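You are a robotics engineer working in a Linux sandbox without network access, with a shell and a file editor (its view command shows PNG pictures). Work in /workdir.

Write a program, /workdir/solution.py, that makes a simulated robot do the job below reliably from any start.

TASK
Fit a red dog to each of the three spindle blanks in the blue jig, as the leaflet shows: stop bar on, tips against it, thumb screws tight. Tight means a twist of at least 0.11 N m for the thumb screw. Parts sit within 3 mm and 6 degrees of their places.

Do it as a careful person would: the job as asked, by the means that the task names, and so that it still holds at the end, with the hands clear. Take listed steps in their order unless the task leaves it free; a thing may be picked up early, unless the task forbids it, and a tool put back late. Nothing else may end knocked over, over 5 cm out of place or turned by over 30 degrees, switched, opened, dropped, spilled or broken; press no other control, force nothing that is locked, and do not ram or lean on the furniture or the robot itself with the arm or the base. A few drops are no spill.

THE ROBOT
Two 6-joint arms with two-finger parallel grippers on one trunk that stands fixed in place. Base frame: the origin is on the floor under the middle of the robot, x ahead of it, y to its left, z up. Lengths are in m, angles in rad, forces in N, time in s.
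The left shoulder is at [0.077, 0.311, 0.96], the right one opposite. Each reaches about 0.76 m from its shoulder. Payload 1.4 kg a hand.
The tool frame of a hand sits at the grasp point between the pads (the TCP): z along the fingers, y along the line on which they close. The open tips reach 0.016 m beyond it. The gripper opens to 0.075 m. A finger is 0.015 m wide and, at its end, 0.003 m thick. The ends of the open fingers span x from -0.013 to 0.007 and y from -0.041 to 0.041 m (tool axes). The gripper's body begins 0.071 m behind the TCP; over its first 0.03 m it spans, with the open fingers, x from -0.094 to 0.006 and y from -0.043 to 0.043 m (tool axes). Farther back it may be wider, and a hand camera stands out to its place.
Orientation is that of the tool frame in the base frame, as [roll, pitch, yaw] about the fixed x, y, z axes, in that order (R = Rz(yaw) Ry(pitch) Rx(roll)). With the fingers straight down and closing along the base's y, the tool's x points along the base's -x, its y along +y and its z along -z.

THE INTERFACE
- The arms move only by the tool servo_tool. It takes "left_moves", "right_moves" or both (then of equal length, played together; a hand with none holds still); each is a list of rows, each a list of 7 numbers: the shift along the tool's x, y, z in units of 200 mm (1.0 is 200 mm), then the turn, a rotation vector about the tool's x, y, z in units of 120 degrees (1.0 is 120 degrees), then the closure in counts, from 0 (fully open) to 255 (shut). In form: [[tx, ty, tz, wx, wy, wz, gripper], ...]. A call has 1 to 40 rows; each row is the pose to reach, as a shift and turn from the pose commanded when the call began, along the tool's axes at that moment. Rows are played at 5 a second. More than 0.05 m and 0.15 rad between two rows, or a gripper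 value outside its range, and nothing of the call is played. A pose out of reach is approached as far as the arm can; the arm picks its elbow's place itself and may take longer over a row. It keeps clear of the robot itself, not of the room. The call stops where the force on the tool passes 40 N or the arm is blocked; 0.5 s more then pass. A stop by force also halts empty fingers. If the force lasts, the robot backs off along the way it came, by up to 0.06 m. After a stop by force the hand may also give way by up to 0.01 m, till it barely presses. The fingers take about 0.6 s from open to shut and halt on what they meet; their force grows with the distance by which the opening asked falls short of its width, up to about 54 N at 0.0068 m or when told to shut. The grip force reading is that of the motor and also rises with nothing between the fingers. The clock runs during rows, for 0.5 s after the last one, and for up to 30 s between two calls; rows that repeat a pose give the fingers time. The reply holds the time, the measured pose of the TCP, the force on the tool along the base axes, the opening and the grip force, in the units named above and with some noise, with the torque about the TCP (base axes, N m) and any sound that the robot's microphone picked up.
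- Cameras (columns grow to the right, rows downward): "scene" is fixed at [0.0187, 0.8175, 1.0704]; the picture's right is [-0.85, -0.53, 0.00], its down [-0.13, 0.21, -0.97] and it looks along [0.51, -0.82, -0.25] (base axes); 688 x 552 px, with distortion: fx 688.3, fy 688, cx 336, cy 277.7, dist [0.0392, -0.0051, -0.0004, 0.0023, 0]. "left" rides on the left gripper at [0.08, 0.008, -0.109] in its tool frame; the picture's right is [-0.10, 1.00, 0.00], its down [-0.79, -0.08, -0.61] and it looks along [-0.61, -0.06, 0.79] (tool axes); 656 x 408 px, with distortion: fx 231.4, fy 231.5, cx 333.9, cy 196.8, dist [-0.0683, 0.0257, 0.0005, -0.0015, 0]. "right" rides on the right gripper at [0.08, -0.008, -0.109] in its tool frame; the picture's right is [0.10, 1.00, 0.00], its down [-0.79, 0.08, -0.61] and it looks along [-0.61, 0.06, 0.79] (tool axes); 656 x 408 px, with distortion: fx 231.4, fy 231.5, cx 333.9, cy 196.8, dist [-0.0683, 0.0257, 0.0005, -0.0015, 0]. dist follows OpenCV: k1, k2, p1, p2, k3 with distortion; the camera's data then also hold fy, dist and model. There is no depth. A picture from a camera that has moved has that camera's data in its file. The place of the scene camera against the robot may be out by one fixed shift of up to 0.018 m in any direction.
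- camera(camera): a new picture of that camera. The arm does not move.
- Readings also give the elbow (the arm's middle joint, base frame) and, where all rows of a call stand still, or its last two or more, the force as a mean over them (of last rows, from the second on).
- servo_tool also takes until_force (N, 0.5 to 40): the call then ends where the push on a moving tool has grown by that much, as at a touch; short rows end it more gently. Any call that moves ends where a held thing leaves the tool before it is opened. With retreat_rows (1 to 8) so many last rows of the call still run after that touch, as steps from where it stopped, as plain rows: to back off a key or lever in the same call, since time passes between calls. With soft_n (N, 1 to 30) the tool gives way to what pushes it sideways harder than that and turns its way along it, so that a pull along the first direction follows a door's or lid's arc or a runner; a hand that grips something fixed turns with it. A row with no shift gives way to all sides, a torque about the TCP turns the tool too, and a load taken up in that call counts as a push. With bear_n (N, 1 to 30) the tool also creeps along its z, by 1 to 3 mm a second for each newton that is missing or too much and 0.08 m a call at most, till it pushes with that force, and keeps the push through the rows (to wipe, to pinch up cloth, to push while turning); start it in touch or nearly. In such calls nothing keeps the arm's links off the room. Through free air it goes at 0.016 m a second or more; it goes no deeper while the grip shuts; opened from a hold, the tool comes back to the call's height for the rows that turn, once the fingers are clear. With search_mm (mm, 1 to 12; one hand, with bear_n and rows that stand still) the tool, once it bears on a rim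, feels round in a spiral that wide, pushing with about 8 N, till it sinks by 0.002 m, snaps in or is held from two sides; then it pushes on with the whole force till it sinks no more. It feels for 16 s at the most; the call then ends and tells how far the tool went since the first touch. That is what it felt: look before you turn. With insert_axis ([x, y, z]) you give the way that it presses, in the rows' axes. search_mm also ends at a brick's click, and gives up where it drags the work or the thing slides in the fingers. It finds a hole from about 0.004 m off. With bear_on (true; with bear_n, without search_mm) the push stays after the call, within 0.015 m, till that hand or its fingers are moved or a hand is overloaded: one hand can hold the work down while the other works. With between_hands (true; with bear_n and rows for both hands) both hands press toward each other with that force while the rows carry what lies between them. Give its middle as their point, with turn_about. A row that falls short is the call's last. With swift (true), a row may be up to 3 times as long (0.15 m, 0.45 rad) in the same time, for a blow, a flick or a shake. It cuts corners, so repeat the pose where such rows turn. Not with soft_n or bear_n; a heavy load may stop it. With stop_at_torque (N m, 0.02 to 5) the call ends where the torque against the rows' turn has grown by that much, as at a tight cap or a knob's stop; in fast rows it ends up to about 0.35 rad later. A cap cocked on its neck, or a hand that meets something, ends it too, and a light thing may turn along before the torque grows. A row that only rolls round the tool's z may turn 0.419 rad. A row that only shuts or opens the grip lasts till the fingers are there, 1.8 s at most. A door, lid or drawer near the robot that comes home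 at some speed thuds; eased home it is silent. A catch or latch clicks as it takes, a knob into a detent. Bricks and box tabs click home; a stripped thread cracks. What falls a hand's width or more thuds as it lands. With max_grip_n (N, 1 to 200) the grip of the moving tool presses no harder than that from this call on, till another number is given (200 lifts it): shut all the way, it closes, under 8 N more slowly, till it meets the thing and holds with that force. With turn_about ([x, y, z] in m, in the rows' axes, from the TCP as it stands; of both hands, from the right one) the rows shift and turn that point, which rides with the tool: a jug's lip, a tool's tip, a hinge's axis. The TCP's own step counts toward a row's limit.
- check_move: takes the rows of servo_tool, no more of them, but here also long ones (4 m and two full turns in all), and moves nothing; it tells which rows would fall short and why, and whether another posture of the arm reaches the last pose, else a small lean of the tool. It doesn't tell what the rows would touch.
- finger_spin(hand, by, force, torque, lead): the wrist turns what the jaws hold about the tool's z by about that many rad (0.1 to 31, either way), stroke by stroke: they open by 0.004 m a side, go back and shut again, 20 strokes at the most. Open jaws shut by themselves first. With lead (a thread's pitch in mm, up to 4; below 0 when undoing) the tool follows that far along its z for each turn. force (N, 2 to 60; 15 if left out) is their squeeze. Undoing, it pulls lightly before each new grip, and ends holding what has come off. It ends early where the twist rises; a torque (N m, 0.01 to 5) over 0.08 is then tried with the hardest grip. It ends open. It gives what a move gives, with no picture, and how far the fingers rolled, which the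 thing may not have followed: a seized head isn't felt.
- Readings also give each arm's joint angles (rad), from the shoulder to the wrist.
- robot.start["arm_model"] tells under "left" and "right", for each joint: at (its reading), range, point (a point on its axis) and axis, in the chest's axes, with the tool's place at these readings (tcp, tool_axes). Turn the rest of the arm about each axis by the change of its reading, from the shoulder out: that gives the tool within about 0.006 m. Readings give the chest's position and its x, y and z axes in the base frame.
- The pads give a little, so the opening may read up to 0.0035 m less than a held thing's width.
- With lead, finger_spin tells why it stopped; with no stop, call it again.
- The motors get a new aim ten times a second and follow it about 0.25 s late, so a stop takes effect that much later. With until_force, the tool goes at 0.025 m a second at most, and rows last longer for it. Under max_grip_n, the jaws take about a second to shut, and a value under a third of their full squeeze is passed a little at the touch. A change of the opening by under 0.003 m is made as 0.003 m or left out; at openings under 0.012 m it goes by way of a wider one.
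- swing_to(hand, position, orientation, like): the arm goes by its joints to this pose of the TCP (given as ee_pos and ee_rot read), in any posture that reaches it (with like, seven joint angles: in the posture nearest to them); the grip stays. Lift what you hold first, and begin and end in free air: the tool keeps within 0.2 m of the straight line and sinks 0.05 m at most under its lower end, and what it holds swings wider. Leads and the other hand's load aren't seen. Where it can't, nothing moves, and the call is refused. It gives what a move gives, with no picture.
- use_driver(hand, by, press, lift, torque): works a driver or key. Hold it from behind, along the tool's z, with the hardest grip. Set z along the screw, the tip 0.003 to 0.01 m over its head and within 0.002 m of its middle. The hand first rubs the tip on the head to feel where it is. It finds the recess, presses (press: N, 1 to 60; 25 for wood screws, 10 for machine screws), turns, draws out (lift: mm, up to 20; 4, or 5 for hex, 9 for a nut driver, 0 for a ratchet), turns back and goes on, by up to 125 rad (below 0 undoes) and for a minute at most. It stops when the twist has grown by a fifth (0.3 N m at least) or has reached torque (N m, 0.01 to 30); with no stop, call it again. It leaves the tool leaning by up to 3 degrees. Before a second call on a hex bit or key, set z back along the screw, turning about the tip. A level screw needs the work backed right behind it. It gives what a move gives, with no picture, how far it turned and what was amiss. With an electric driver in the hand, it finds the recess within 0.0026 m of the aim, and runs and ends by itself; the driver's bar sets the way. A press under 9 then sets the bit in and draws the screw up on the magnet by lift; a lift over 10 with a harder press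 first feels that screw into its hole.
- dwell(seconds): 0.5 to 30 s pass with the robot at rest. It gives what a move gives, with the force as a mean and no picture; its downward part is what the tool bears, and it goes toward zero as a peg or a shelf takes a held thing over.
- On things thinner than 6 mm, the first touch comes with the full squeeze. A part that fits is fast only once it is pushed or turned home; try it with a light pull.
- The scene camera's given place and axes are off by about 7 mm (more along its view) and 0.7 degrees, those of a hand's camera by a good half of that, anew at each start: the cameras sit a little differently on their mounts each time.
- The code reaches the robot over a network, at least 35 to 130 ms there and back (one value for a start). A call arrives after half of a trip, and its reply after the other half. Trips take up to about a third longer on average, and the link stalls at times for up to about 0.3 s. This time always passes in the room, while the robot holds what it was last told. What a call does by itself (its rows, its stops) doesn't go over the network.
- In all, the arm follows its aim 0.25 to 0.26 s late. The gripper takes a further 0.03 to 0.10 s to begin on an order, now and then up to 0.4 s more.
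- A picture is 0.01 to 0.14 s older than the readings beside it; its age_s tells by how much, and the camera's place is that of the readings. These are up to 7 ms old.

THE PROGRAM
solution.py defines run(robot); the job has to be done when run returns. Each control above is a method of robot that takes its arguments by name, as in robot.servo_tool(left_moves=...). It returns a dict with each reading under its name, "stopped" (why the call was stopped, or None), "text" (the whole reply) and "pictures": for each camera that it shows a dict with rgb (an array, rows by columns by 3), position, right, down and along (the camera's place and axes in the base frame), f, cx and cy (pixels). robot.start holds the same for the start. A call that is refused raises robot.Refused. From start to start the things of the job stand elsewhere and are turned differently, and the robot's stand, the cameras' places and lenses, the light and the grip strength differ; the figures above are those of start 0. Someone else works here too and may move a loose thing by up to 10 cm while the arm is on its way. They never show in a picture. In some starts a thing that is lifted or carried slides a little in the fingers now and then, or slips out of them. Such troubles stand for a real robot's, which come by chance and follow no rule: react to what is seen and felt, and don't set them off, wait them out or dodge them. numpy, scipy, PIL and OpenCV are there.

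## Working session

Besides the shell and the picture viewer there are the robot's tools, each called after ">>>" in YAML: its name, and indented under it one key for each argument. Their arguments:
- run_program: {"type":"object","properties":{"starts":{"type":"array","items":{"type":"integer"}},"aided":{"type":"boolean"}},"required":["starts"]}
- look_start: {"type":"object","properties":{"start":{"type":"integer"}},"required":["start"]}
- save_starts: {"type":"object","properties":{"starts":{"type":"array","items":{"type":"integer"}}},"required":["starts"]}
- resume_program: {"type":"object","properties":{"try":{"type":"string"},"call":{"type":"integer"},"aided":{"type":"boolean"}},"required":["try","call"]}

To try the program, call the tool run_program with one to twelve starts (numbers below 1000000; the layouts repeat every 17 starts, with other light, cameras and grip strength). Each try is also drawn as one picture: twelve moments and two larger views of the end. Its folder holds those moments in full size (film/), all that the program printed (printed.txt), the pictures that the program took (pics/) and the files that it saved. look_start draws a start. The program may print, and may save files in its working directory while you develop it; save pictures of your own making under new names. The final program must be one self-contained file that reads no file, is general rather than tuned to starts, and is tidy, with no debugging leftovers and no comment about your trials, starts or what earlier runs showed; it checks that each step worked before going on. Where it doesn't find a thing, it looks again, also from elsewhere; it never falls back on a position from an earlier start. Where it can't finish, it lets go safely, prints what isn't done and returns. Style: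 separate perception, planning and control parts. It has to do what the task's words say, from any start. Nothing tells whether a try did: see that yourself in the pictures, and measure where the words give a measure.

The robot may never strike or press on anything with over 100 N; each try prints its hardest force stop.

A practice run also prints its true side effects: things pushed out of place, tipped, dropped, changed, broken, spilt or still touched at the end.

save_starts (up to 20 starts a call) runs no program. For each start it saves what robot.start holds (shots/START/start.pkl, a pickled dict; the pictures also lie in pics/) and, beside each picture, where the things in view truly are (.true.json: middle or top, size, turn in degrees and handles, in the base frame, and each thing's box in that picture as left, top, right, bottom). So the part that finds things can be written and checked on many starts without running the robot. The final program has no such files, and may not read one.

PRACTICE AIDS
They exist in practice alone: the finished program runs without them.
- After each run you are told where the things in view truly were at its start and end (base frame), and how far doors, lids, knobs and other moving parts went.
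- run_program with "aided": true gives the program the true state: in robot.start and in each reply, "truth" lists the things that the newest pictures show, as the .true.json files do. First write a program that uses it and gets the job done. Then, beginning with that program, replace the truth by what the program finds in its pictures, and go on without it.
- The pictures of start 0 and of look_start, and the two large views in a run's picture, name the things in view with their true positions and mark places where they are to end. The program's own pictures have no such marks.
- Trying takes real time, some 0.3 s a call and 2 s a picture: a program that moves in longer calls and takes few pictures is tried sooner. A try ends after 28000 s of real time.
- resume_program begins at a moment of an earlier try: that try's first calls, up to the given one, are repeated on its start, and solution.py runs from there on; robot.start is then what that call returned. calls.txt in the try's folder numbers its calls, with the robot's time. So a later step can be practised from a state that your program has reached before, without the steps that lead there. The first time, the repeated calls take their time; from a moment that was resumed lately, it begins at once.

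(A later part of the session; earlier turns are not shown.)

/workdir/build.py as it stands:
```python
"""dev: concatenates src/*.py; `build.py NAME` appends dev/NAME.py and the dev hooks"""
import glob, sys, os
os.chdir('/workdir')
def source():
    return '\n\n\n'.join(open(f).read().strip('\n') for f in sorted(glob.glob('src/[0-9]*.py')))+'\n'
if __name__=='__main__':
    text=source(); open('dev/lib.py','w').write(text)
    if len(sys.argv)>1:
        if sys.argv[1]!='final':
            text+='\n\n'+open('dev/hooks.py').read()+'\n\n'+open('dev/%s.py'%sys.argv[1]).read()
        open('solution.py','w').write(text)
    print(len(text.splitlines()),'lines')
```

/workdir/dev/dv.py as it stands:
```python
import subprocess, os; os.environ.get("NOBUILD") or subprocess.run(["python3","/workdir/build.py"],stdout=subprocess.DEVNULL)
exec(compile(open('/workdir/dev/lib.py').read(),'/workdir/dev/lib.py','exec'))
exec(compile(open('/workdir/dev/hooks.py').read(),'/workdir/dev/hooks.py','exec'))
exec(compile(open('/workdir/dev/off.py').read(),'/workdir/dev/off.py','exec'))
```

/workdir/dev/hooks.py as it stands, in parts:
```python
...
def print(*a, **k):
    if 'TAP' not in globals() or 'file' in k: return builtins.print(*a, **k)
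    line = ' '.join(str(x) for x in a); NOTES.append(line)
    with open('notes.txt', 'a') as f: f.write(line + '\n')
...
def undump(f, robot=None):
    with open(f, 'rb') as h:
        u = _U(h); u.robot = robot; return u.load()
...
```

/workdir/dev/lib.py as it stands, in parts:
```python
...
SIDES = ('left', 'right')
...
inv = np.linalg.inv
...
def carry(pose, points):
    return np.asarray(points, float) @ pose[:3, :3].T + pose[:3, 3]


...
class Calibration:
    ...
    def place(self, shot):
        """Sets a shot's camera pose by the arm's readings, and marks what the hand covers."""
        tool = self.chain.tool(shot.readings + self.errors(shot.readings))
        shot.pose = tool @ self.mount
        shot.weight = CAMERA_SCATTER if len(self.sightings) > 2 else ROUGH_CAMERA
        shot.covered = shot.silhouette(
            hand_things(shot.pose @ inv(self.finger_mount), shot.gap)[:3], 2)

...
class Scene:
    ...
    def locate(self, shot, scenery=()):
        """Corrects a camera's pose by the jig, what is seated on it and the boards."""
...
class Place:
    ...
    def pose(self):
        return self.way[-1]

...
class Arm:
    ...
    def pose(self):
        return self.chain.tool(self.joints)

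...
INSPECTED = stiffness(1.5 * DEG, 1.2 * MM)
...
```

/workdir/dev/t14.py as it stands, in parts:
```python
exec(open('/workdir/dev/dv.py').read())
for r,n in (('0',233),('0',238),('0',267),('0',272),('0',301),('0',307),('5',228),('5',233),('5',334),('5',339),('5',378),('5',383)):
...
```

```bash
cd /workdir; cp -r src backup/src5; for r in runs/034_*; do echo "== $r"; grep -n -E "^#[0-9]+ hold" $r/notes.txt | awk '{print}' | cut -c1-190 | head -24; done
```

```text
== runs/034_start10
16:#91 hold ((0.9 124) (0.95 104) (0.98 227) (0.88 100)) rot [-0.99 -2.14  1.46] mm [ 0.65 -0.09 -0.96]
24:#136 hold ((0.97 156) (0.98 154) (0.98 155) (0.82 148)) rot [ 0.91 -2.86  0.4 ] mm [-1.08 -0.07  0.07]
33:#171 hold ((0.97 171) (0.94 171) (0.85 149) (0.95 171)) rot [ 0.29 -2.45  0.48] mm [-1.23 -0.12  1.3 ]
42:#206 hold ((0.89 180) (0.9 176) (0.93 177) (0.82 168)) rot [ 0.48 -3.    0.64] mm [ 0.06 -0.03 -1.77]
51:#241 hold ((0.93 135) (0.76 135) (0.55 133) (0.82 127)) rot [0.04 0.14 0.12] mm [ 1.38 -0.1  -1.55]
62:#296 hold ((0.79 135) (0.81 132) (0.75 136) (0.76 135)) rot [-0.05  5.76 -0.14] mm [ 2.81  0.57 -2.88]
82:#387 hold ((0.81 148) (0.82 148) (0.72 149) (0.75 139)) rot [0.   0.03 0.26] mm [-0.7  -0.05 -0.73]
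93:#434 hold ((0.96 69) (0.94 48) (0.97 34) (0.86 36)) rot [0.79 0.02 0.46] mm [-0.04 -0.18  0.33]
154:#655 hold ((1 71) (0.99 69) (0.98 84) (0.98 64)) rot [-0.79 18.09 -0.65] mm [ 0.35 -0.25  2.28]
160:#687 hold ((0.82 110) (0.87 112) (0.8 138) (0.9 123)) rot [ 0.3  -4.1  -0.46] mm [ 1.24 -0.54 -4.27]
168:#736 hold ((0.74 124) (0.65 127) (0.67 111) (0.65 135)) rot [ 0.38 -2.67 -0.45] mm [ 0.71 -0.18 -0.3 ]
169:#737 hold ((0.73 122) (0.71 127) (0.72 124) (0.59 132)) rot [ 0.03  0.04 -0.04] mm [ 0.13  0.05 -0.2 ]
217:#925 hold ((0.86 50) (1 43) (1 42) (0.86 35)) rot [0.02 9.38 0.04] mm [-0.31  0.09  2.48]
223:#958 hold ((0.75 125) (0.77 128) (0.77 126) (0.84 131)) rot [ 0.05  3.36 -0.06] mm [ 0.47 -0.62  3.53]
229:#990 hold ((0.87 128) (0.88 128) (0.88 124) (0.83 142)) rot [-0.16 -0.28  0.22] mm [-1.87  0.23  0.16]
235:#1022 hold ((0.94 67) (1 18) (0.97 67) (0.91 67)) rot [0.16 1.11 0.35] mm [-0.46 -0.13  2.08]
== runs/034_start4
16:#91 hold ((0.82 133) (0.82 133) (0.62 73) (0.74 97)) rot [-0.13 -0.16 -0.08] mm [-0.76 -0.21  0.82]
25:#132 hold ((0.99 147) (0.98 148) (0.99 147) (0.97 147)) rot [ 1.5  -2.17  0.65] mm [-1.35 -0.17  0.79]
35:#185 hold ((1 138) (1 134) (1 163) (0.94 162)) rot [ 1.22 -2.22  0.91] mm [-1.93 -0.2   1.81]
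44:#220 hold ((0.9 156) (0.93 134) (0.82 181) (0.75 138)) rot [ 0.64 -1.73  0.88] mm [-0.85 -0.24  1.78]
53:#255 hold ((0.92 130) (0.76 127) (0.65 134) (0.75 131)) rot [0.01 0.52 0.04] mm [ 1.12 -0.05 -1.25]
64:#310 hold ((0.76 126) (0.71 126) (0.52 137) (0.62 125)) rot [-0.    0.86 -0.  ] mm [ 0.41 -0.12  0.09]
75:#361 hold ((0.81 138) (0.9 140) (0.76 140) (0.59 160)) rot [0.03 0.6  0.12] mm [ 1.58  0.01 -0.6 ]
86:#415 hold ((0.98 54) (0.99 73) (0.87 55) (0.98 54)) rot [ 0.32 12.23 -0.2 ] mm [-2.41 -0.08  4.65]
92:#447 hold ((0.85 132) (0.89 134) (0.91 132) (0.94 124)) rot [-0.31 -5.08  0.44] mm [-2.   -0.33  0.65]
98:#479 hold ((0.79 132) (0.69 126) (0.5 121) (0.83 134)) rot [ 0.62  3.91 -1.66] mm [ 0.53 -0.32 -0.95]
104:#503 hold ((0.78 55) (1 74) (1 76) (1 41)) rot [-0.45 20.3  -0.38] mm [0.04 0.14 4.53]
115:#543 hold ((0.96 102) (0.96 100) (0.95 102) (0.7 129)) rot [ 0.67 -0.27 -0.48] mm [ 0.39 -0.34 -0.45]
126:#575 hold ((0.78 153) (0.66 163) (0.81 157) (0.58 158)) rot [ 0.07 -0.36 -0.1 ] mm [ 0.58 -0.13 -0.56]
146:#655 hold ((0.75 131) (0.67 127) (0.6 131) (0.5 127)) rot [-0.3   0.52  0.68] mm [0.42 0.18 0.24]
195:#834 hold ((0.83 131) (0.84 126) (0.84 136) (0.84 124)) rot [-0.33 -2.96  0.51] mm [-1.21  0.51  1.13]
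249:#1020 hold ((1 53) (0.88 32) (0.94 53) (1 50)) rot [ 0.59 -1.29  1.07] mm [0.77 0.04 0.17]
== runs/034_start6
16:#91 hold ((0.99 137) (0.99 137) (0.99 138) (0.73 140)) rot [-0.66 -0.05  0.29] mm [-2.29 -0.08 -0.61]
24:#134 hold ((0.95 148) (1 156) (0.92 151) (0.96 155)) rot [-0.32 -6.17 -0.79] mm [ 0.59 -0.17  0.42]
33:#173 hold ((0.94 164) (0.84 183) (0.96 154) (0.96 124)) rot [-0.07 -2.25 -0.35] mm [-2.13 -0.08  1.46]
43:#222 hold ((0.85 160) (0.87 173) (0.93 159) (0.86 138)) rot [-0.67 -0.05 -0.47] mm [-3.8  -0.11  1.91]
52:#267 hold ((0.96 143) (0.8 138) (0.65 142) (0.78 139)) rot [-0.01  0.15 -0.03] mm [ 1.21 -0.16 -0.25]
63:#320 hold ((0.77 143) (0.82 141) (0.76 143) (0.67 145)) rot [-0.23  3.98 -0.59] mm [1.8  0.47 3.91]
74:#375 hold ((0.79 141) (0.77 137) (0.94 140) (0.83 139)) rot [ 0.   -0.42  0.  ] mm [ 1.26 -0.2   0.59]
85:#431 hold ((0.87 142) (0.78 128) (0.77 128) (0.85 147)) rot [ 0.32  1.75 -0.78] mm [-0.16  0.27 -0.53]
91:#463 hold ((0.86 133) (0.87 111) (0.83 129) (0.83 137)) rot [-0.89 -1.64  1.45] mm [-0.42  0.32 -0.18]
152:#673 hold ((0.63 134) (0.65 108) (0.62 128) (0.69 137)) rot [ 0.38  0.85 -0.88] mm [-0.76 -0.15  0.24]
198:#843 hold ((0.92 91) (0.82 96) (0.92 91) (0.75 81)) rot [-0.09  0.34 -0.43] mm [ 0.44 -0.06  0.62]
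204:#875 hold ((0.81 124) (0.9 123) (0.82 128) (0.8 115)) rot [-0.05 -5.63  0.06] mm [-1.41  0.53  2.42]
== runs/034_start7
16:#91 hold ((0.99 112) (1 115) (0.59 142) (0.71 170)) rot [-1.86  2.16  0.6 ] mm [-1.79  0.06  3.99]
24:#126 hold ((0.99 146) (1 148) (0.94 158) (0.99 147)) rot [ 0.21 -4.42 -0.44] mm [-1.55 -0.05  0.75]
33:#165 hold ((0.99 180) (0.97 176) (0.73 176) (0.94 175)) rot [-0.03 -3.22 -0.33] mm [ 0.22 -0.04  1.15]
42:#210 hold ((0.99 165) (0.94 160) (1 164) (0.85 184)) rot [-0.33 -2.41  0.03] mm [ 0.39 -0.03  0.08]
51:#247 hold ((0.92 139) (0.94 140) (0.78 138) (0.87 135)) rot [0.06 0.21 0.17] mm [-1.05  0.05 -0.16]
63:#299 hold ((0.79 137) (0.86 131) (0.93 134) (0.7 140)) rot [-0.04  1.16 -0.14] mm [-1.35  0.16  0.71]
74:#354 hold ((0.92 136) (0.92 136) (0.82 128) (0.86 134)) rot [0.05 0.25 0.17] mm [ 0.97 -0.    0.23]
85:#407 hold ((0.68 97) (0.81 118) (0.73 122) (0.67 86)) rot [ -0.01 -20.2   -0.67] mm [ 1.91 -0.18  2.81]
91:#439 hold ((0.78 137) (0.89 129) (0.91 126) (0.79 137)) rot [ 0.15 -2.85 -0.21] mm [ 6.49 -0.76 -4.13]
97:#471 hold ((0.83 132) (0.72 123) (0.84 128) (0.81 134)) rot [ 0.3   2.73 -0.76] mm [-1.22 -0.4   0.77]
170:#746 hold ((0 0) (0.6 35) (0.71 24) (0 0)) rot [-0.12  5.32 -0.12] mm [ 3.19 -0.19  4.7 ]
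176:#779 hold ((0.72 123) (0.72 109) (0.71 123) (0.74 123)) rot [ 0.56 -0.48 -0.88] mm [-0.65 -0.24 -0.82]
221:#965 hold ((0.98 58) (0.66 41) (1 55) (0.96 57)) rot [-0.14 -1.04 -0.21] mm [-0.64  0.01 -0.18]
227:#997 hold ((0.85 89) (0.84 90) (0.84 88) (0.83 88)) rot [-0.04 -1.47  0.03] mm [ 1.43 -0.38 -1.31]
== runs/034_start8
16:#89 hold ((0.76 108) (0.79 77) (0.75 57) (0.35 101)) rot [ 0.91  0.04 -0.71] mm [ 0.47  0.03 -0.92]
24:#126 hold ((0.95 146) (1 166) (1 168) (0.9 150)) rot [1.64 1.38 0.63] mm [-3.05 -0.2   4.22]
33:#167 hold ((0.97 147) (0.92 133) (0.98 147) (0.91 163)) rot [ 2.04 -4.25  0.94] mm [-0.96  0.07  2.04]
43:#202 hold ((0.98 161) (0.93 164) (0.95 169) (0.88 112)) rot [1.51 1.24 1.72] mm [-1.52 -0.03 -0.22]
52:#241 hold ((0.91 134) (0.79 135) (0.91 134) (0.7 138)) rot [-0.1  -0.56 -0.31] mm [ 0.18 -0.14 -1.65]
67:#307 hold ((0.76 137) (0.74 139) (0.8 138) (0.67 139)) rot [-0.05  0.07 -0.16] mm [-0.47  0.07  1.33]
91:#365 hold ((0.95 148) (0.85 141) (0.81 144) (0.56 135)) rot [-0.    1.2  -0.02] mm [ 0.68  0.07 -1.43]
== runs/034_start9
16:#91 hold ((0.53 182) (0.46 154) (0.5 146) (0.55 211)) rot [-1.58 -0.12  0.55] mm [ 0.07 -0.19 -0.07]
24:#140 hold ((0.65 171) (0.63 182) (0.64 126) (0.66 157)) rot [-0.33  1.46  0.54] mm [ 1.04  0.27 -0.96]
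25:#141 hold ((0.67 168) (0.58 144) (0.59 182) (0.37 141)) rot [-0.02  0.06 -0.04] mm [ 0.2   0.03 -0.69]
33:#190 hold ((0.75 163) (0.52 156) (0.69 159) (0.73 159)) rot [ 0.33 -2.96 -0.47] mm [-1.36  0.31 -1.9 ]
34:#191 hold ((0.78 163) (0.71 165) (0.52 147) (0.63 165)) rot [ 0.05  0.18 -0.05] mm [ 0.27  0.03 -0.44]
43:#238 hold ((0.93 168) (0.96 165) (0.83 186) (0.84 188)) rot [ 0.52 -2.85 -0.21] mm [-2.68 -0.11  1.61]
52:#283 hold ((0.94 175) (0.91 179) (0.95 164) (0.81 165)) rot [ 0.36  1.98 -0.32] mm [-0.65  0.14 -0.07]
62:#324 hold ((0.78 171) (0.89 178) (0.8 165) (0.95 148)) rot [ 0.14  2.27 -0.51] mm [-5.84 -0.04  2.37]
71:#366 hold ((0.82 67) (0.72 58) (0.87 54) (0.78 69)) rot [-0.08  0.07 -0.14] mm [ 0.4  -0.02 -0.25]
78:#385 hold ((0.62 84) (0.83 69) (0.88 65) (0.82 66)) rot [0.34 2.43 0.6 ] mm [-5.27  0.04  3.35]
79:#387 hold ((0.87 75) (0.75 65) (0.85 68) (0.72 67)) rot [-0.06  0.01 -0.11] mm [ 0.01  0.16 -0.07]
80:#388 hold ((0.86 76) (0.7 71) (0.84 70) (0.9 70)) rot [-0.03  0.02 -0.06] mm [-0.03  0.04  0.05]
91:#444 hold ((0.91 116) (0.85 134) (0.88 119) (0.64 113)) rot [0.09 0.27 0.26] mm [ 0.3   0.15 -0.06]
102:#491 hold ((0.9 134) (0.72 131) (0.66 135) (0.77 135)) rot [0.01 0.5  0.03] mm [-0.52 -0.01 -2.03]
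113:#546 hold ((0.86 134) (0.82 134) (0.84 133) (0.74 116)) rot [-0.23 -1.77  0.37] mm [-0.55  0.42 -0.34]
164:#718 hold ((0.92 49) (0.97 39) (1 35) (0.96 45)) rot [0.43 5.47 0.51] mm [ 0.94  0.04 -1.01]
211:#886 hold ((0.92 71) (0.9 71) (0.67 76) (0.89 71)) rot [-0.09  0.62 -0.2 ] mm [ 1.32 -0.04 -0.69]
217:#918 hold ((0.87 92) (0.86 93) (0.84 94) (0.64 137)) rot [ 0.66 -3.55 -0.42] mm [ 1.38 -0.49  0.59]
223:#950 hold ((0.9 29) (0.96 71) (0.97 67) (0.98 42)) rot [ 0.72 12.77  0.51] mm [-1.03 -0.28  3.99]
231:#996 hold ((1 56) (1 31) (1 65) (1 39)) rot [ 1.15 -8.29  0.74] mm [-1.34  0.12  1.34]
232:#997 hold ((1 77) (0.83 36) (0.94 49) (1 59)) rot [0.62 0.93 0.49] mm [ 0.71 -0.01 -0.86]
238:#1029 hold ((0.9 129) (0.89 131) (0.9 137) (0.77 106)) rot [ 0.13 -1.26 -0.18] mm [-0.44 -0.49  1.75]
244:#1057 hold ((0.94 52) (0.78 54) (0.98 54) (0.91 43)) rot [0.12 0.64 0.22] mm [-0.24  0.04  2.2 ]
```

```bash
cd /workdir; ls runs/034_start9 | grep -v -E "^tr_|^adopt" | head -40; for r in runs/033_* runs/034_*; do echo "== $r"; grep -v -E "^#|^checkpoint" $r/notes.txt | cut -c1-170; done; cat dev/off.py
```

```text
calls.txt
ck_1221_near_thumb_screw.pkl
ck_1222_end.pkl
ck_135_setback.pkl
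ck_185_setback.pkl
ck_216_stop_bar.pkl
ck_255_far_dog.pkl
ck_300_middle_dog.pkl
ck_341_near_dog.pkl
ck_379_setback.pkl
ck_416_far_blank.pkl
ck_473_middle_blank.pkl
ck_519_near_blank.pkl
ck_64_finding_the_things.pkl
ck_699_far_thumb_screw.pkl
ck_859_middle_thumb_screw.pkl
ck_992_setback.pkl
film
film.png
moves.txt
notes.txt
pics
printed.txt
solution.py
== runs/033_start0
== runs/033_start1
== runs/033_start2
== runs/033_start3
== runs/034_start10
   [#350 servo_tool: stopped in row 7 (right hand): the held thing left the tool; the commanded pose is now the measured one]
near blank: the right arm was stopped
middle thumb screw: the jaws did not meet the screw as planned
middle thumb screw: the screw does not find its hole
== runs/034_start4
   [#504 servo_tool: stopped in row 4 (right hand): the held thing left the tool; the commanded pose is now the measured one]
far thumb screw: the right arm was stopped
   [#544 servo_tool: stopped in row 4 (right hand): the held thing left the tool; the commanded pose is now the measured one]
far thumb screw: the right arm was stopped
   [#576 servo_tool: stopped in row 4 (right hand): the held thing left the tool; the commanded pose is now the measured one]
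far thumb screw: the right arm was stopped
   [#615 servo_tool: stopped in row 5 (left hand): the held thing left the tool; the commanded pose is now the measured one]
far thumb screw: the left arm was stopped
== runs/034_start6
== runs/034_start7
middle thumb screw: the jaws did not meet the screw as planned
== runs/034_start8
far blank: no clear path
   [#308 servo_tool: stopped in row 7 (right hand): the held thing left the tool; the commanded pose is now the measured one]
middle blank: the right arm was stopped
middle blank: the blank is not where it was
middle blank: the blank is not where it was
   [#366 servo_tool: stopped in row 6 (right hand): the held thing left the tool; the commanded pose is now the measured one]
middle blank: the right arm was stopped
middle blank: the blank is not where it was
middle blank: the blank is not where it was
middle blank: the blank is not where it was
middle blank: the blank is not where it was
middle blank: there is no way to grip the blank
middle blank: the jaws did not meet the blank as planned
middle blank: there is no way to grip the blank
middle blank: the blank is not where it was
== runs/034_start9
stop bar: the bar does not go on the pins
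stop bar: the bar does not go on the pins
far blank: the blank does not slide through the dog
near thumb screw: the screw does not find its hole
def load_raw(n):
    raw,mounts=pickle.load(open('/workdir/data/%s.pkl'%n,'rb'))
    S=[]
    for r in raw:
        s=Shot(r,r['side'],r['joints'],r['gap'],[Thing(*b) for b in r['by']]); s.truth=r['truth']; S.append(s)
    return S,{k:Calibration(k,m) for k,m in mounts.items()}
def truth_of(S):
    th={}
    for s in S:
        for t in s.truth or []: th[(t['name'],tuple(np.round(t['centre'],2)))]=t
    return list(th.values())
NAMES={'bar':'stop bar','dog':'carrier dog','blank':'spindle blank','screw':'thumb screw','dog board':'dog board','blank board':'blank board','leaflet':'dog fitting leaflet'}
def gauge(scene,T):
    A=[];B=[]
    for k in ('dog board','blank board'):
        m=scene.one(k); t=[t for t in T if t['name']==k]
        if m and t: A.append(m.pose[:2,3]); B.append(t[0]['centre'][:2])
    A=np.array(A);B=np.array(B)
    if len(A)<2: return turn(Z,-heading(scene.one('jig').pose[:3,0]))
    a=heading(B[1]-B[0])-heading(A[1]-A[0]); G=turn(Z,a); G[:2,3]=B.mean(0)-G[:2,:2]@A.mean(0); return G
def compare(scene,T,only=None,tol=None):
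    G=gauge(scene,T); out=[]
    for t in scene.things:
        if t.kind=='jig' or (only and t.kind not in only): continue
        c=[x for x in T if x['name']==NAMES[t.kind]]
        if not c: out.append('%s ?'%t.kind); continue
        m=carry(G,t.middle); x=min(c,key=lambda x:norm(m-x['centre'])); P=G@t.pose
        e=(m-x['centre'])*1000; tilt=np.degrees(angle_between(P[:3,2],Z))
        if t.kind=='bar': tilt=min(tilt,180-tilt)
        yaw=(np.degrees(heading(P[:3,0]))-x['yaw']+90*(t.kind=='leaflet')*-1+180)%360-180
        if t.kind=='bar': yaw=(yaw+90)%180-90
        if t.kind in('screw','blank'): yaw=0
        if tol is None or norm(e)>tol or abs(tilt-x['tilt'])>tol*2 or abs(yaw)>tol*2: out.append('%s %s yaw %.1f tilt %.0f/%d'%(t.kind,e.round(1),yaw,tilt,x['tilt']))
    return out
def plot(series, size=(520, 340), title=''):
    """series: list of (x, y, colour, line)"""
    from PIL import Image, ImageDraw
    im = Image.new('RGB', size, 'white'); d = ImageDraw.Draw(im)
    xs = np.concatenate([np.asarray(s[0], float) for s in series]); ys = np.concatenate([np.asarray(s[1], float) for s in series])
    x0, x1, y0, y1 = xs.min(), xs.max() + 1e-9, ys.min(), ys.max() + 1e-9
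    P = lambda x, y: (40 + (x - x0) / (x1 - x0) * (size[0] - 50), size[1] - 20 - (y - y0) / (y1 - y0) * (size[1] - 35))
    def ticks(a, b):
        st = 10 ** np.floor(np.log10((b - a) / 4)); st *= [k for k in (1, 2, 5, 10) if (b - a) / (st * k) < 10][0]
        return np.arange(np.ceil(a / st) * st, b, st)
    for t in ticks(x0, x1): d.line([P(t, y0), P(t, y1)], fill='#888' if abs(t) < 1e-9 else '#ddd'); d.text((P(t, y0)[0] - 5, size[1] - 15), '%g' % round(t, 6), fill='black')
    for t in ticks(y0, y1): d.line([P(x0, t), P(x1, t)], fill='#888' if abs(t) < 1e-9 else '#ddd'); d.text((2, P(x0, t)[1] - 5), '%g' % round(t, 6), fill='black')
    for x, y, c, line in series:
        pts = [P(a, b) for a, b in zip(x, y)]
        if line: d.line(pts, fill=c)
        for a, b in pts: d.ellipse([a - 2, b - 2, a + 2, b + 2], fill=c)
    d.text((50, 2), title, fill='black'); return imgrep: runs/033_start0/notes.txt: No such file or directory
grep: runs/033_start1/notes.txt: No such file or directory
grep: runs/033_start2/notes.txt: No such file or directory
grep: runs/033_start3/notes.txt: No such file or directory
```

```bash
cd /workdir; cat > /tmp/loc.py <<'E'
exec(open('/workdir/dev/dv.py').read())
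import glob,sys
rows=[]
for r in sys.argv[1:]:
    job=undump(glob.glob(r+'/ck_*finding*.pkl')[0])
    for f in sorted(glob.glob(r+'/tr_*.pkl'),key=lambda f:int(f.split('tr_')[1][:-4])):
        s,shots,part,a,k=undump(f)
        if len(shots)!=1 or not np.allclose(a[0],INSPECTED): continue
        shot=shots[0]; was=shot.pose
        job.arms[SIDES.index(shot.side)].calibration.place(shot); start=shot.pose
        log=[]; s.note=lambda *x: log.append(x)
        s.locate(shot)
        _,_,ms,sup,tw=log[0]
        # displacement of the camera-relative part position
        d=carry(shot.pose@inv(start),part.middle)-part.middle
        print(r[-7:],f.split('/')[-1],part.kind,np.round(ms,2),sup.astype(int),'cam',(tw[3:]*1e3).round(1),'at part',(d*1e3).round(1),flush=True)
E
python3 /tmp/loc.py runs/034_start10 runs/034_start7 runs/034_start4 > /tmp/l1.txt & NOBUILD=1 python3 /tmp/loc.py runs/034_start9 runs/034_start6 runs/034_start8 > /tmp/l2.txt; wait; cat /tmp/l1.txt /tmp/l2.txt | awk 'NR%2==1' | cut -c1-170
```

```text
start10 tr_074.pkl bar [0.88] [  0 134   0] cam [ 0.1 -1.3 -1.1] at part [ 0.7 -1.6 -0.2]
start10 tr_121.pkl dog [0.92] [  0 322 144 124] cam [ 0.6 -0.7 -0.5] at part [ 1.  -0.8  0.3]
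start10 tr_166.pkl dog [0.92] [ 19 340 278 195  62] cam [-0.6 -0.4 -0.5] at part [-0.3 -0.9  0. ]
start10 tr_201.pkl dog [0.95] [  0 426 115  83  45   0] cam [ 0.1 -2.1 -0.1] at part [ 0.4 -1.3  0.1]
start10 tr_236.pkl blank [0.92] [382   0 154   0   0   0   0] cam [-0.   0.2 -0.2] at part [ 0.1  0.1 -0.3]
start10 tr_281.pkl blank [0.89] [392   0 114   0   0   0   0   0] cam [ 0.1  1.6 -0.5] at part [ 0.2  1.7 -0.4]
start10 tr_336.pkl blank [0.95] [434   0  69   0   0   0   0   0   0] cam [ 0.1 -0.1 -0.5] at part [ 0.1 -0.1 -0.5]
start10 tr_374.pkl blank [0.92] [416   0   0   0   0   0   0   0   0] cam [-0.1  0.2 -1.1] at part [ 0.   0.3 -0.9]
start10 tr_425.pkl screw [0.87] [ 27 366 434 105  95 103 159  20  29 105] cam [-0.7 -0.2  0.2] at part [-0.6 -0.8  0.7]
start10 tr_610.pkl screw [0.91] [  0 273   0   0   0   0   0   0   0   0] cam [ 0.3 -2.7  1.3] at part [ 1.1 -3.2  2.1]
start10 tr_640.pkl screw [0.87] [  0 333   0   0   0   0   0   0   0   0] cam [ 0.5 -0.9 -0.3] at part [ 0.6 -0.5  0.1]
start10 tr_672.pkl screw [0.23 0.42 0.42 0.36] [ 0 16  0  0  0  0  0  0  0  0] cam [ 5.5 -5.   7.3] at part [0. 0. 0.]
start10 tr_910.pkl screw [0.85] [  0 407   0   0   0   0   0   0   0   0] cam [ 0.2 -1.1  0.3] at part [ 0.3 -1.1  0.3]
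start10 tr_943.pkl screw [0.85] [  0   0 309   0   0   0  13   0   0   5] cam [-0.5  1.4  0.4] at part [-1.   0.5  0.3]
start10 tr_975.pkl screw [0.79] [  0   0 332  63   0  32 183   0   0  65] cam [2.4 0.8 0.1] at part [1.8 1.7 0. ]
start10 tr_1007.pkl screw [0.83] [ 78   0 196   0   0   0   0   0   0   0] cam [ 1.  -0.4 -1.6] at part [ 0.5  0.1 -1.5]
_start7 tr_076.pkl bar [0.9] [  0 140  43] cam [ 0.6 -0.5 -0. ] at part [ 0.5 -0.7  0.2]
_start7 tr_121.pkl dog [0.93] [  0 270 155 147] cam [-0.4 -0.7 -1.4] at part [-0.4 -0.5 -1.4]
_start7 tr_156.pkl dog [0.93] [  8 361 350 254  83] cam [-0.4 -1.  -0.6] at part [-0.5 -0.9 -0.8]
_start7 tr_195.pkl dog [0.94] [  0 429 138 113  63   0] cam [-0.1 -1.9 -0.4] at part [-0.2 -1.2 -0.3]
_start7 tr_240.pkl blank [0.86] [370   0 114   0   0   0   0] cam [-0.2  0.5 -0.6] at part [-0.1  0.4 -0.7]
_start7 tr_284.pkl blank [0.94] [398   0 172   0   0   0   0   0] cam [-0.   1.3 -0.7] at part [-0.2  1.1 -1. ]
_start7 tr_339.pkl blank [0.93] [436   0 129   0   0   0   0   0   0] cam [ 0.2  0.9 -0.7] at part [-0.3  0.8 -0.9]
_start7 tr_392.pkl screw [0.94] [  0 346   0   0   0   0   0   0   0   0] cam [ 0.3  0.  -1. ] at part [-0.3  0.6 -1. ]
_start7 tr_424.pkl screw [0.62 0.67 0.57 0.61] [ 0 32  0  0  0  0  0  0  0  0] cam [ 2.4  2.1 14. ] at part [ 2.5  2.2 14. ]
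_start7 tr_456.pkl screw [0.   0.22 0.22 0.24] [ 0 11  0  0  0  0  0  0  0  0] cam [10.  -9.8 13.9] at part [ 0. -0. -0.]
_start7 tr_700.pkl screw [0.96] [  0 506  61   0   0   0   0   0   0   0] cam [ 1.2  0.8 -1.4] at part [ 0.8  1.3 -1.5]
_start7 tr_731.pkl screw [0.92] [  0 382   0   0   0   0   0   0   0   0] cam [-0.2 -1.3 -1.5] at part [ 0.3 -0.6 -1.3]
_start7 tr_764.pkl screw [0.84] [  0   0 419   0   0   0   0   0  33 148] cam [ 1.2 -1.6 -1.5] at part [ 1.3 -1.7 -1.5]
_start7 tr_950.pkl screw [0.94] [193 297 190  77  50  20   6  12   8   0] cam [ 0.2  0.7 -2. ] at part [-0.1  0.  -1.9]
_start7 tr_982.pkl screw [0.82] [  0  38 286  45   0   0  77   0   0  15] cam [-0.3  0.2 -1. ] at part [-0.6  0.6 -1. ]
_start4 tr_076.pkl bar [0.82] [  0 125 113] cam [-0.7 -0.4 -1.4] at part [-0.3 -0.6 -0.1]
_start4 tr_121.pkl dog [0.88] [  0 299  50  92] cam [-2.1 -0.4 -1.6] at part [-2.1 -1.1 -0.9]
_start4 tr_170.pkl dog [0.87] [  0 308 150 141  44] cam [-1.3 -0.5 -1.5] at part [-1.2 -1.4 -1. ]
_start4 tr_215.pkl dog [0.88] [  0 344 270 229  62  95] cam [-0.4  0.1 -0.8] at part [-0.2 -1.1 -0.1]
_start4 tr_250.pkl blank [0.92] [383   0 116   0   0   0   0] cam [-0.5  0.1 -0.2] at part [-1.   0.1 -0.2]
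_start4 tr_295.pkl blank [0.93] [408   0  37   0   0   0   0   0] cam [-0.   0.2 -0.2] at part [-0.6  0.1 -0.3]
_start4 tr_350.pkl blank [0.93] [417   0 149   0   0   0   0   0   0] cam [-0.1  0.4 -0.1] at part [-0.6  0.3 -0.1]
_start4 tr_400.pkl screw [0.92] [ 89 204 371 124   0  46 101   0   0  86] cam [ 0.4 -0.3 -0.5] at part [ 0.1 -0.6 -1. ]
_start4 tr_432.pkl screw [0.87] [  0  91 196  21   0   0   0   0   0   0] cam [ 0.8  1.  -1.1] at part [-0.2  1.  -1.2]
_start4 tr_464.pkl screw [0.84] [  0  89 113  12   0   0   0   0   0   0] cam [ 1.3  0.7 -2.9] at part [ 1.2  0.8 -2.8]
_start4 tr_496.pkl screw [0.87] [189 160 363 192  26  57 127   0   0  43] cam [-0.9  0.7 -0.3] at part [-1.3  0.3 -0.4]
_start4 tr_528.pkl screw [0.78] [ 14  53 109   0   0   0   0   0   0   0] cam [ 0.8  0.9 -2.3] at part [ 0.7 -0.8 -2.3]
_start4 tr_568.pkl screw [0.85] [  0 192 109  51   0   0   7   0   0   3] cam [ 1.8 -0.4 -1.1] at part [ 1.7 -0.4 -0.8]
_start4 tr_601.pkl screw [0.85] [ 11  65 351 100   0  13 151   0  42  74] cam [ 0.9  0.5 -1. ] at part [ 1.5 -0.2 -0.8]
_start4 tr_640.pkl screw [0.92] [66 10 58  0  0  0  0  0  0 15] cam [ 0.2 -0.5 -0.1] at part [ 0.1 -0.3 -0.1]
_start4 tr_827.pkl screw [0.82] [  0  61 307  52   0   0 117   0   0  76] cam [ 0.7 -0.3 -0.3] at part [ 0.9 -1.1 -0.2]
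_start4 tr_1013.pkl screw [0.87] [ 72 251 110  52   0  16  57  19  39   0] cam [-0.4  0.5 -1. ] at part [-0.5  0.1 -0.4]
_start9 tr_076.pkl bar [0.8] [  0 307 125] cam [-0.7  0.3 -0.5] at part [-0.1 -0.1  0. ]
_start9 tr_229.pkl dog [0.92] [ 17 348 313 230] cam [-1.1  0.5 -0.1] at part [-0.9 -0.5  0.1]
_start9 tr_268.pkl dog [0.92] [  0 371 225 170 101] cam [-0.8  0.4 -0.2] at part [-0.4 -0.4  0.1]
_start9 tr_313.pkl dog [0.92] [  0 454 157 129  85   0] cam [-0.3 -0.8 -0.3] at part [ 0.1 -1.6  0.1]
_start9 tr_355.pkl blank [0.95] [380   0   0   0   0   0   0] cam [ 0.7  2.1 -0.1] at part [ 0.1  2.3 -0.1]
_start9 tr_429.pkl blank [0.86] [403   4 117   0   0   0   0  36] cam [ 0.5 -0.6 -0.4] at part [ 0.6 -0.6 -0.4]
_start9 tr_486.pkl blank [0.9] [370  79 239   0   0   0   0   0   0] cam [-0.3  0.5 -0.5] at part [-0.4  0.4 -0.6]
_start9 tr_531.pkl screw [0.94] [  0 431 185 112   0   0   0   0   0   0] cam [-0.5  0.1  0.3] at part [-0.6 -1.   0.3]
_start9 tr_711.pkl screw [0.75] [  0 299 107   9   0   0   0   0   0   0] cam [-0.9  0.5 -1.1] at part [-0.1 -0.5 -1.9]
_start9 tr_871.pkl screw [0.93] [  0 129   0   0   0   0   0   0   0   0] cam [ 1.9 -3.  -0. ] at part [ 2.5 -2.9 -0.4]
_start9 tr_903.pkl screw [0.45 0.55 0.45 0.38] [ 0 12  0  0  0  0  0  0  0  0] cam [-4.7  2.9 13.2] at part [-5.2  3.3 13.2]
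_start9 tr_935.pkl screw [0.88] [ 58 176 114  62   0   0  11   0   0  58] cam [-0.7  0.2 -0.6] at part [-0.8 -0.3  0.8]
_start9 tr_1014.pkl screw [0.88] [ 53   0 176   0   0   0   0   0   0  29] cam [0.5 0.2 0.1] at part [-0.   1.5  0.2]
_start9 tr_1046.pkl screw [0.86] [103   0 323   0   0   0   0  95  88  90] cam [-0.1  0.1 -0.8] at part [-0.7  0.5 -0.9]
_start6 tr_076.pkl bar [0.92] [  0 228  80] cam [ 0.6 -0.4  0.2] at part [ 0.9 -0.6  0.6]
_start6 tr_121.pkl dog [0.92] [  0 294  53   4] cam [ 0.7 -0.8 -0.1] at part [ 0.7 -1.  -0.2]
_start6 tr_164.pkl dog [0.89] [  0 343 163 152 125] cam [ 0.6 -0.2 -0.2] at part [ 0.9 -0.7  0.1]
_start6 tr_211.pkl dog [0.93] [  0 381 120  93  36   0] cam [ 0.5 -0.5 -0.5] at part [ 0.9 -0.8 -0.2]
_start6 tr_252.pkl blank [0.94] [383   0 162   0   0   0   0] cam [ 0.2 -0.1  0.3] at part [-0.1 -0.5 -0.2]
_start6 tr_307.pkl blank [0.93] [398   0  79   0   0   0   0   0] cam [0.5 0.  0.3] at part [ 0.1 -0.4 -0.1]
_start6 tr_360.pkl blank [0.92] [410   0  98   0   0   0   0   8   0] cam [ 0.1  0.1 -0.1] at part [ 0.  -0.3 -0.5]
_start6 tr_416.pkl screw [0.94] [  0  49 196  81   0   0   5   0   0   0] cam [ 2.4 -0.8  0.3] at part [ 2.7 -0.4  0.3]
_start6 tr_448.pkl screw [0.67 0.9  0.9  0.9 ] [  0 126   0   0   0   0   0   0   0   0] cam [3.4 3.  1. ] at part [3.1 3.5 1. ]
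_start6 tr_668.pkl screw [0.85] [  0 208   0   0   0   0   0   0   0   0] cam [ 1.4  1.3 -2.2] at part [ 1.9  1.4 -2.2]
_start6 tr_828.pkl screw [0.88] [  0 416  11   0   0   0   0   0   0   0] cam [-0.2 -0.5 -1. ] at part [-0.1 -0.6 -0.9]
_start6 tr_860.pkl screw [0.9] [  0 142   0   0   0   0   0   0   0   0] cam [2.  1.4 0.3] at part [1.8 1.7 0.3]
_start8 tr_076.pkl bar [0.86] [  0 111   0] cam [-0.6  0.4 -0.6] at part [-0.2  0.3  0.3]
_start8 tr_119.pkl dog [0.92] [  0 298  55  35] cam [-1.8  0.2 -0.3] at part [-1.8 -0.1 -0.3]
_start8 tr_156.pkl dog [0.91] [  0 257 137 109  48] cam [-1.5  0.4 -0.7] at part [-1.2  0.2 -0.2]
_start8 tr_197.pkl dog [0.91] [  0 346 232 179  74 121] cam [-0.1  0.7 -0.3] at part [0.1 0.4 0.1]
_start8 tr_232.pkl blank [0.93] [386   0 146   0   0   0   0] cam [-0.5 -0.9  0.2] at part [-0.7 -1.2 -0.2]
_start8 tr_292.pkl blank [0.92] [395   0  31   0   0   0   0   0] cam [-0.1 -0.7  0.1] at part [-0.3 -0.8 -0.1]
_start8 tr_332.pkl blank [0.79] [ 79  48 311   0  26   0   0 151] cam [ 0.3 -0.2 -0.5] at part [ 0.3 -0.2 -0.5]
_start8 tr_358.pkl blank [0.94] [409   0   9   0   0   0   0   0] cam [-0.2  0.4  0.2] at part [-0.5  0.3  0.2]
_start8 tr_443.pkl blank [0.79] [ 24 270 634 259  33  74 144 137] cam [ 1.   1.3 -0.9] at part [ 1.5  2.2 -0.4]
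```

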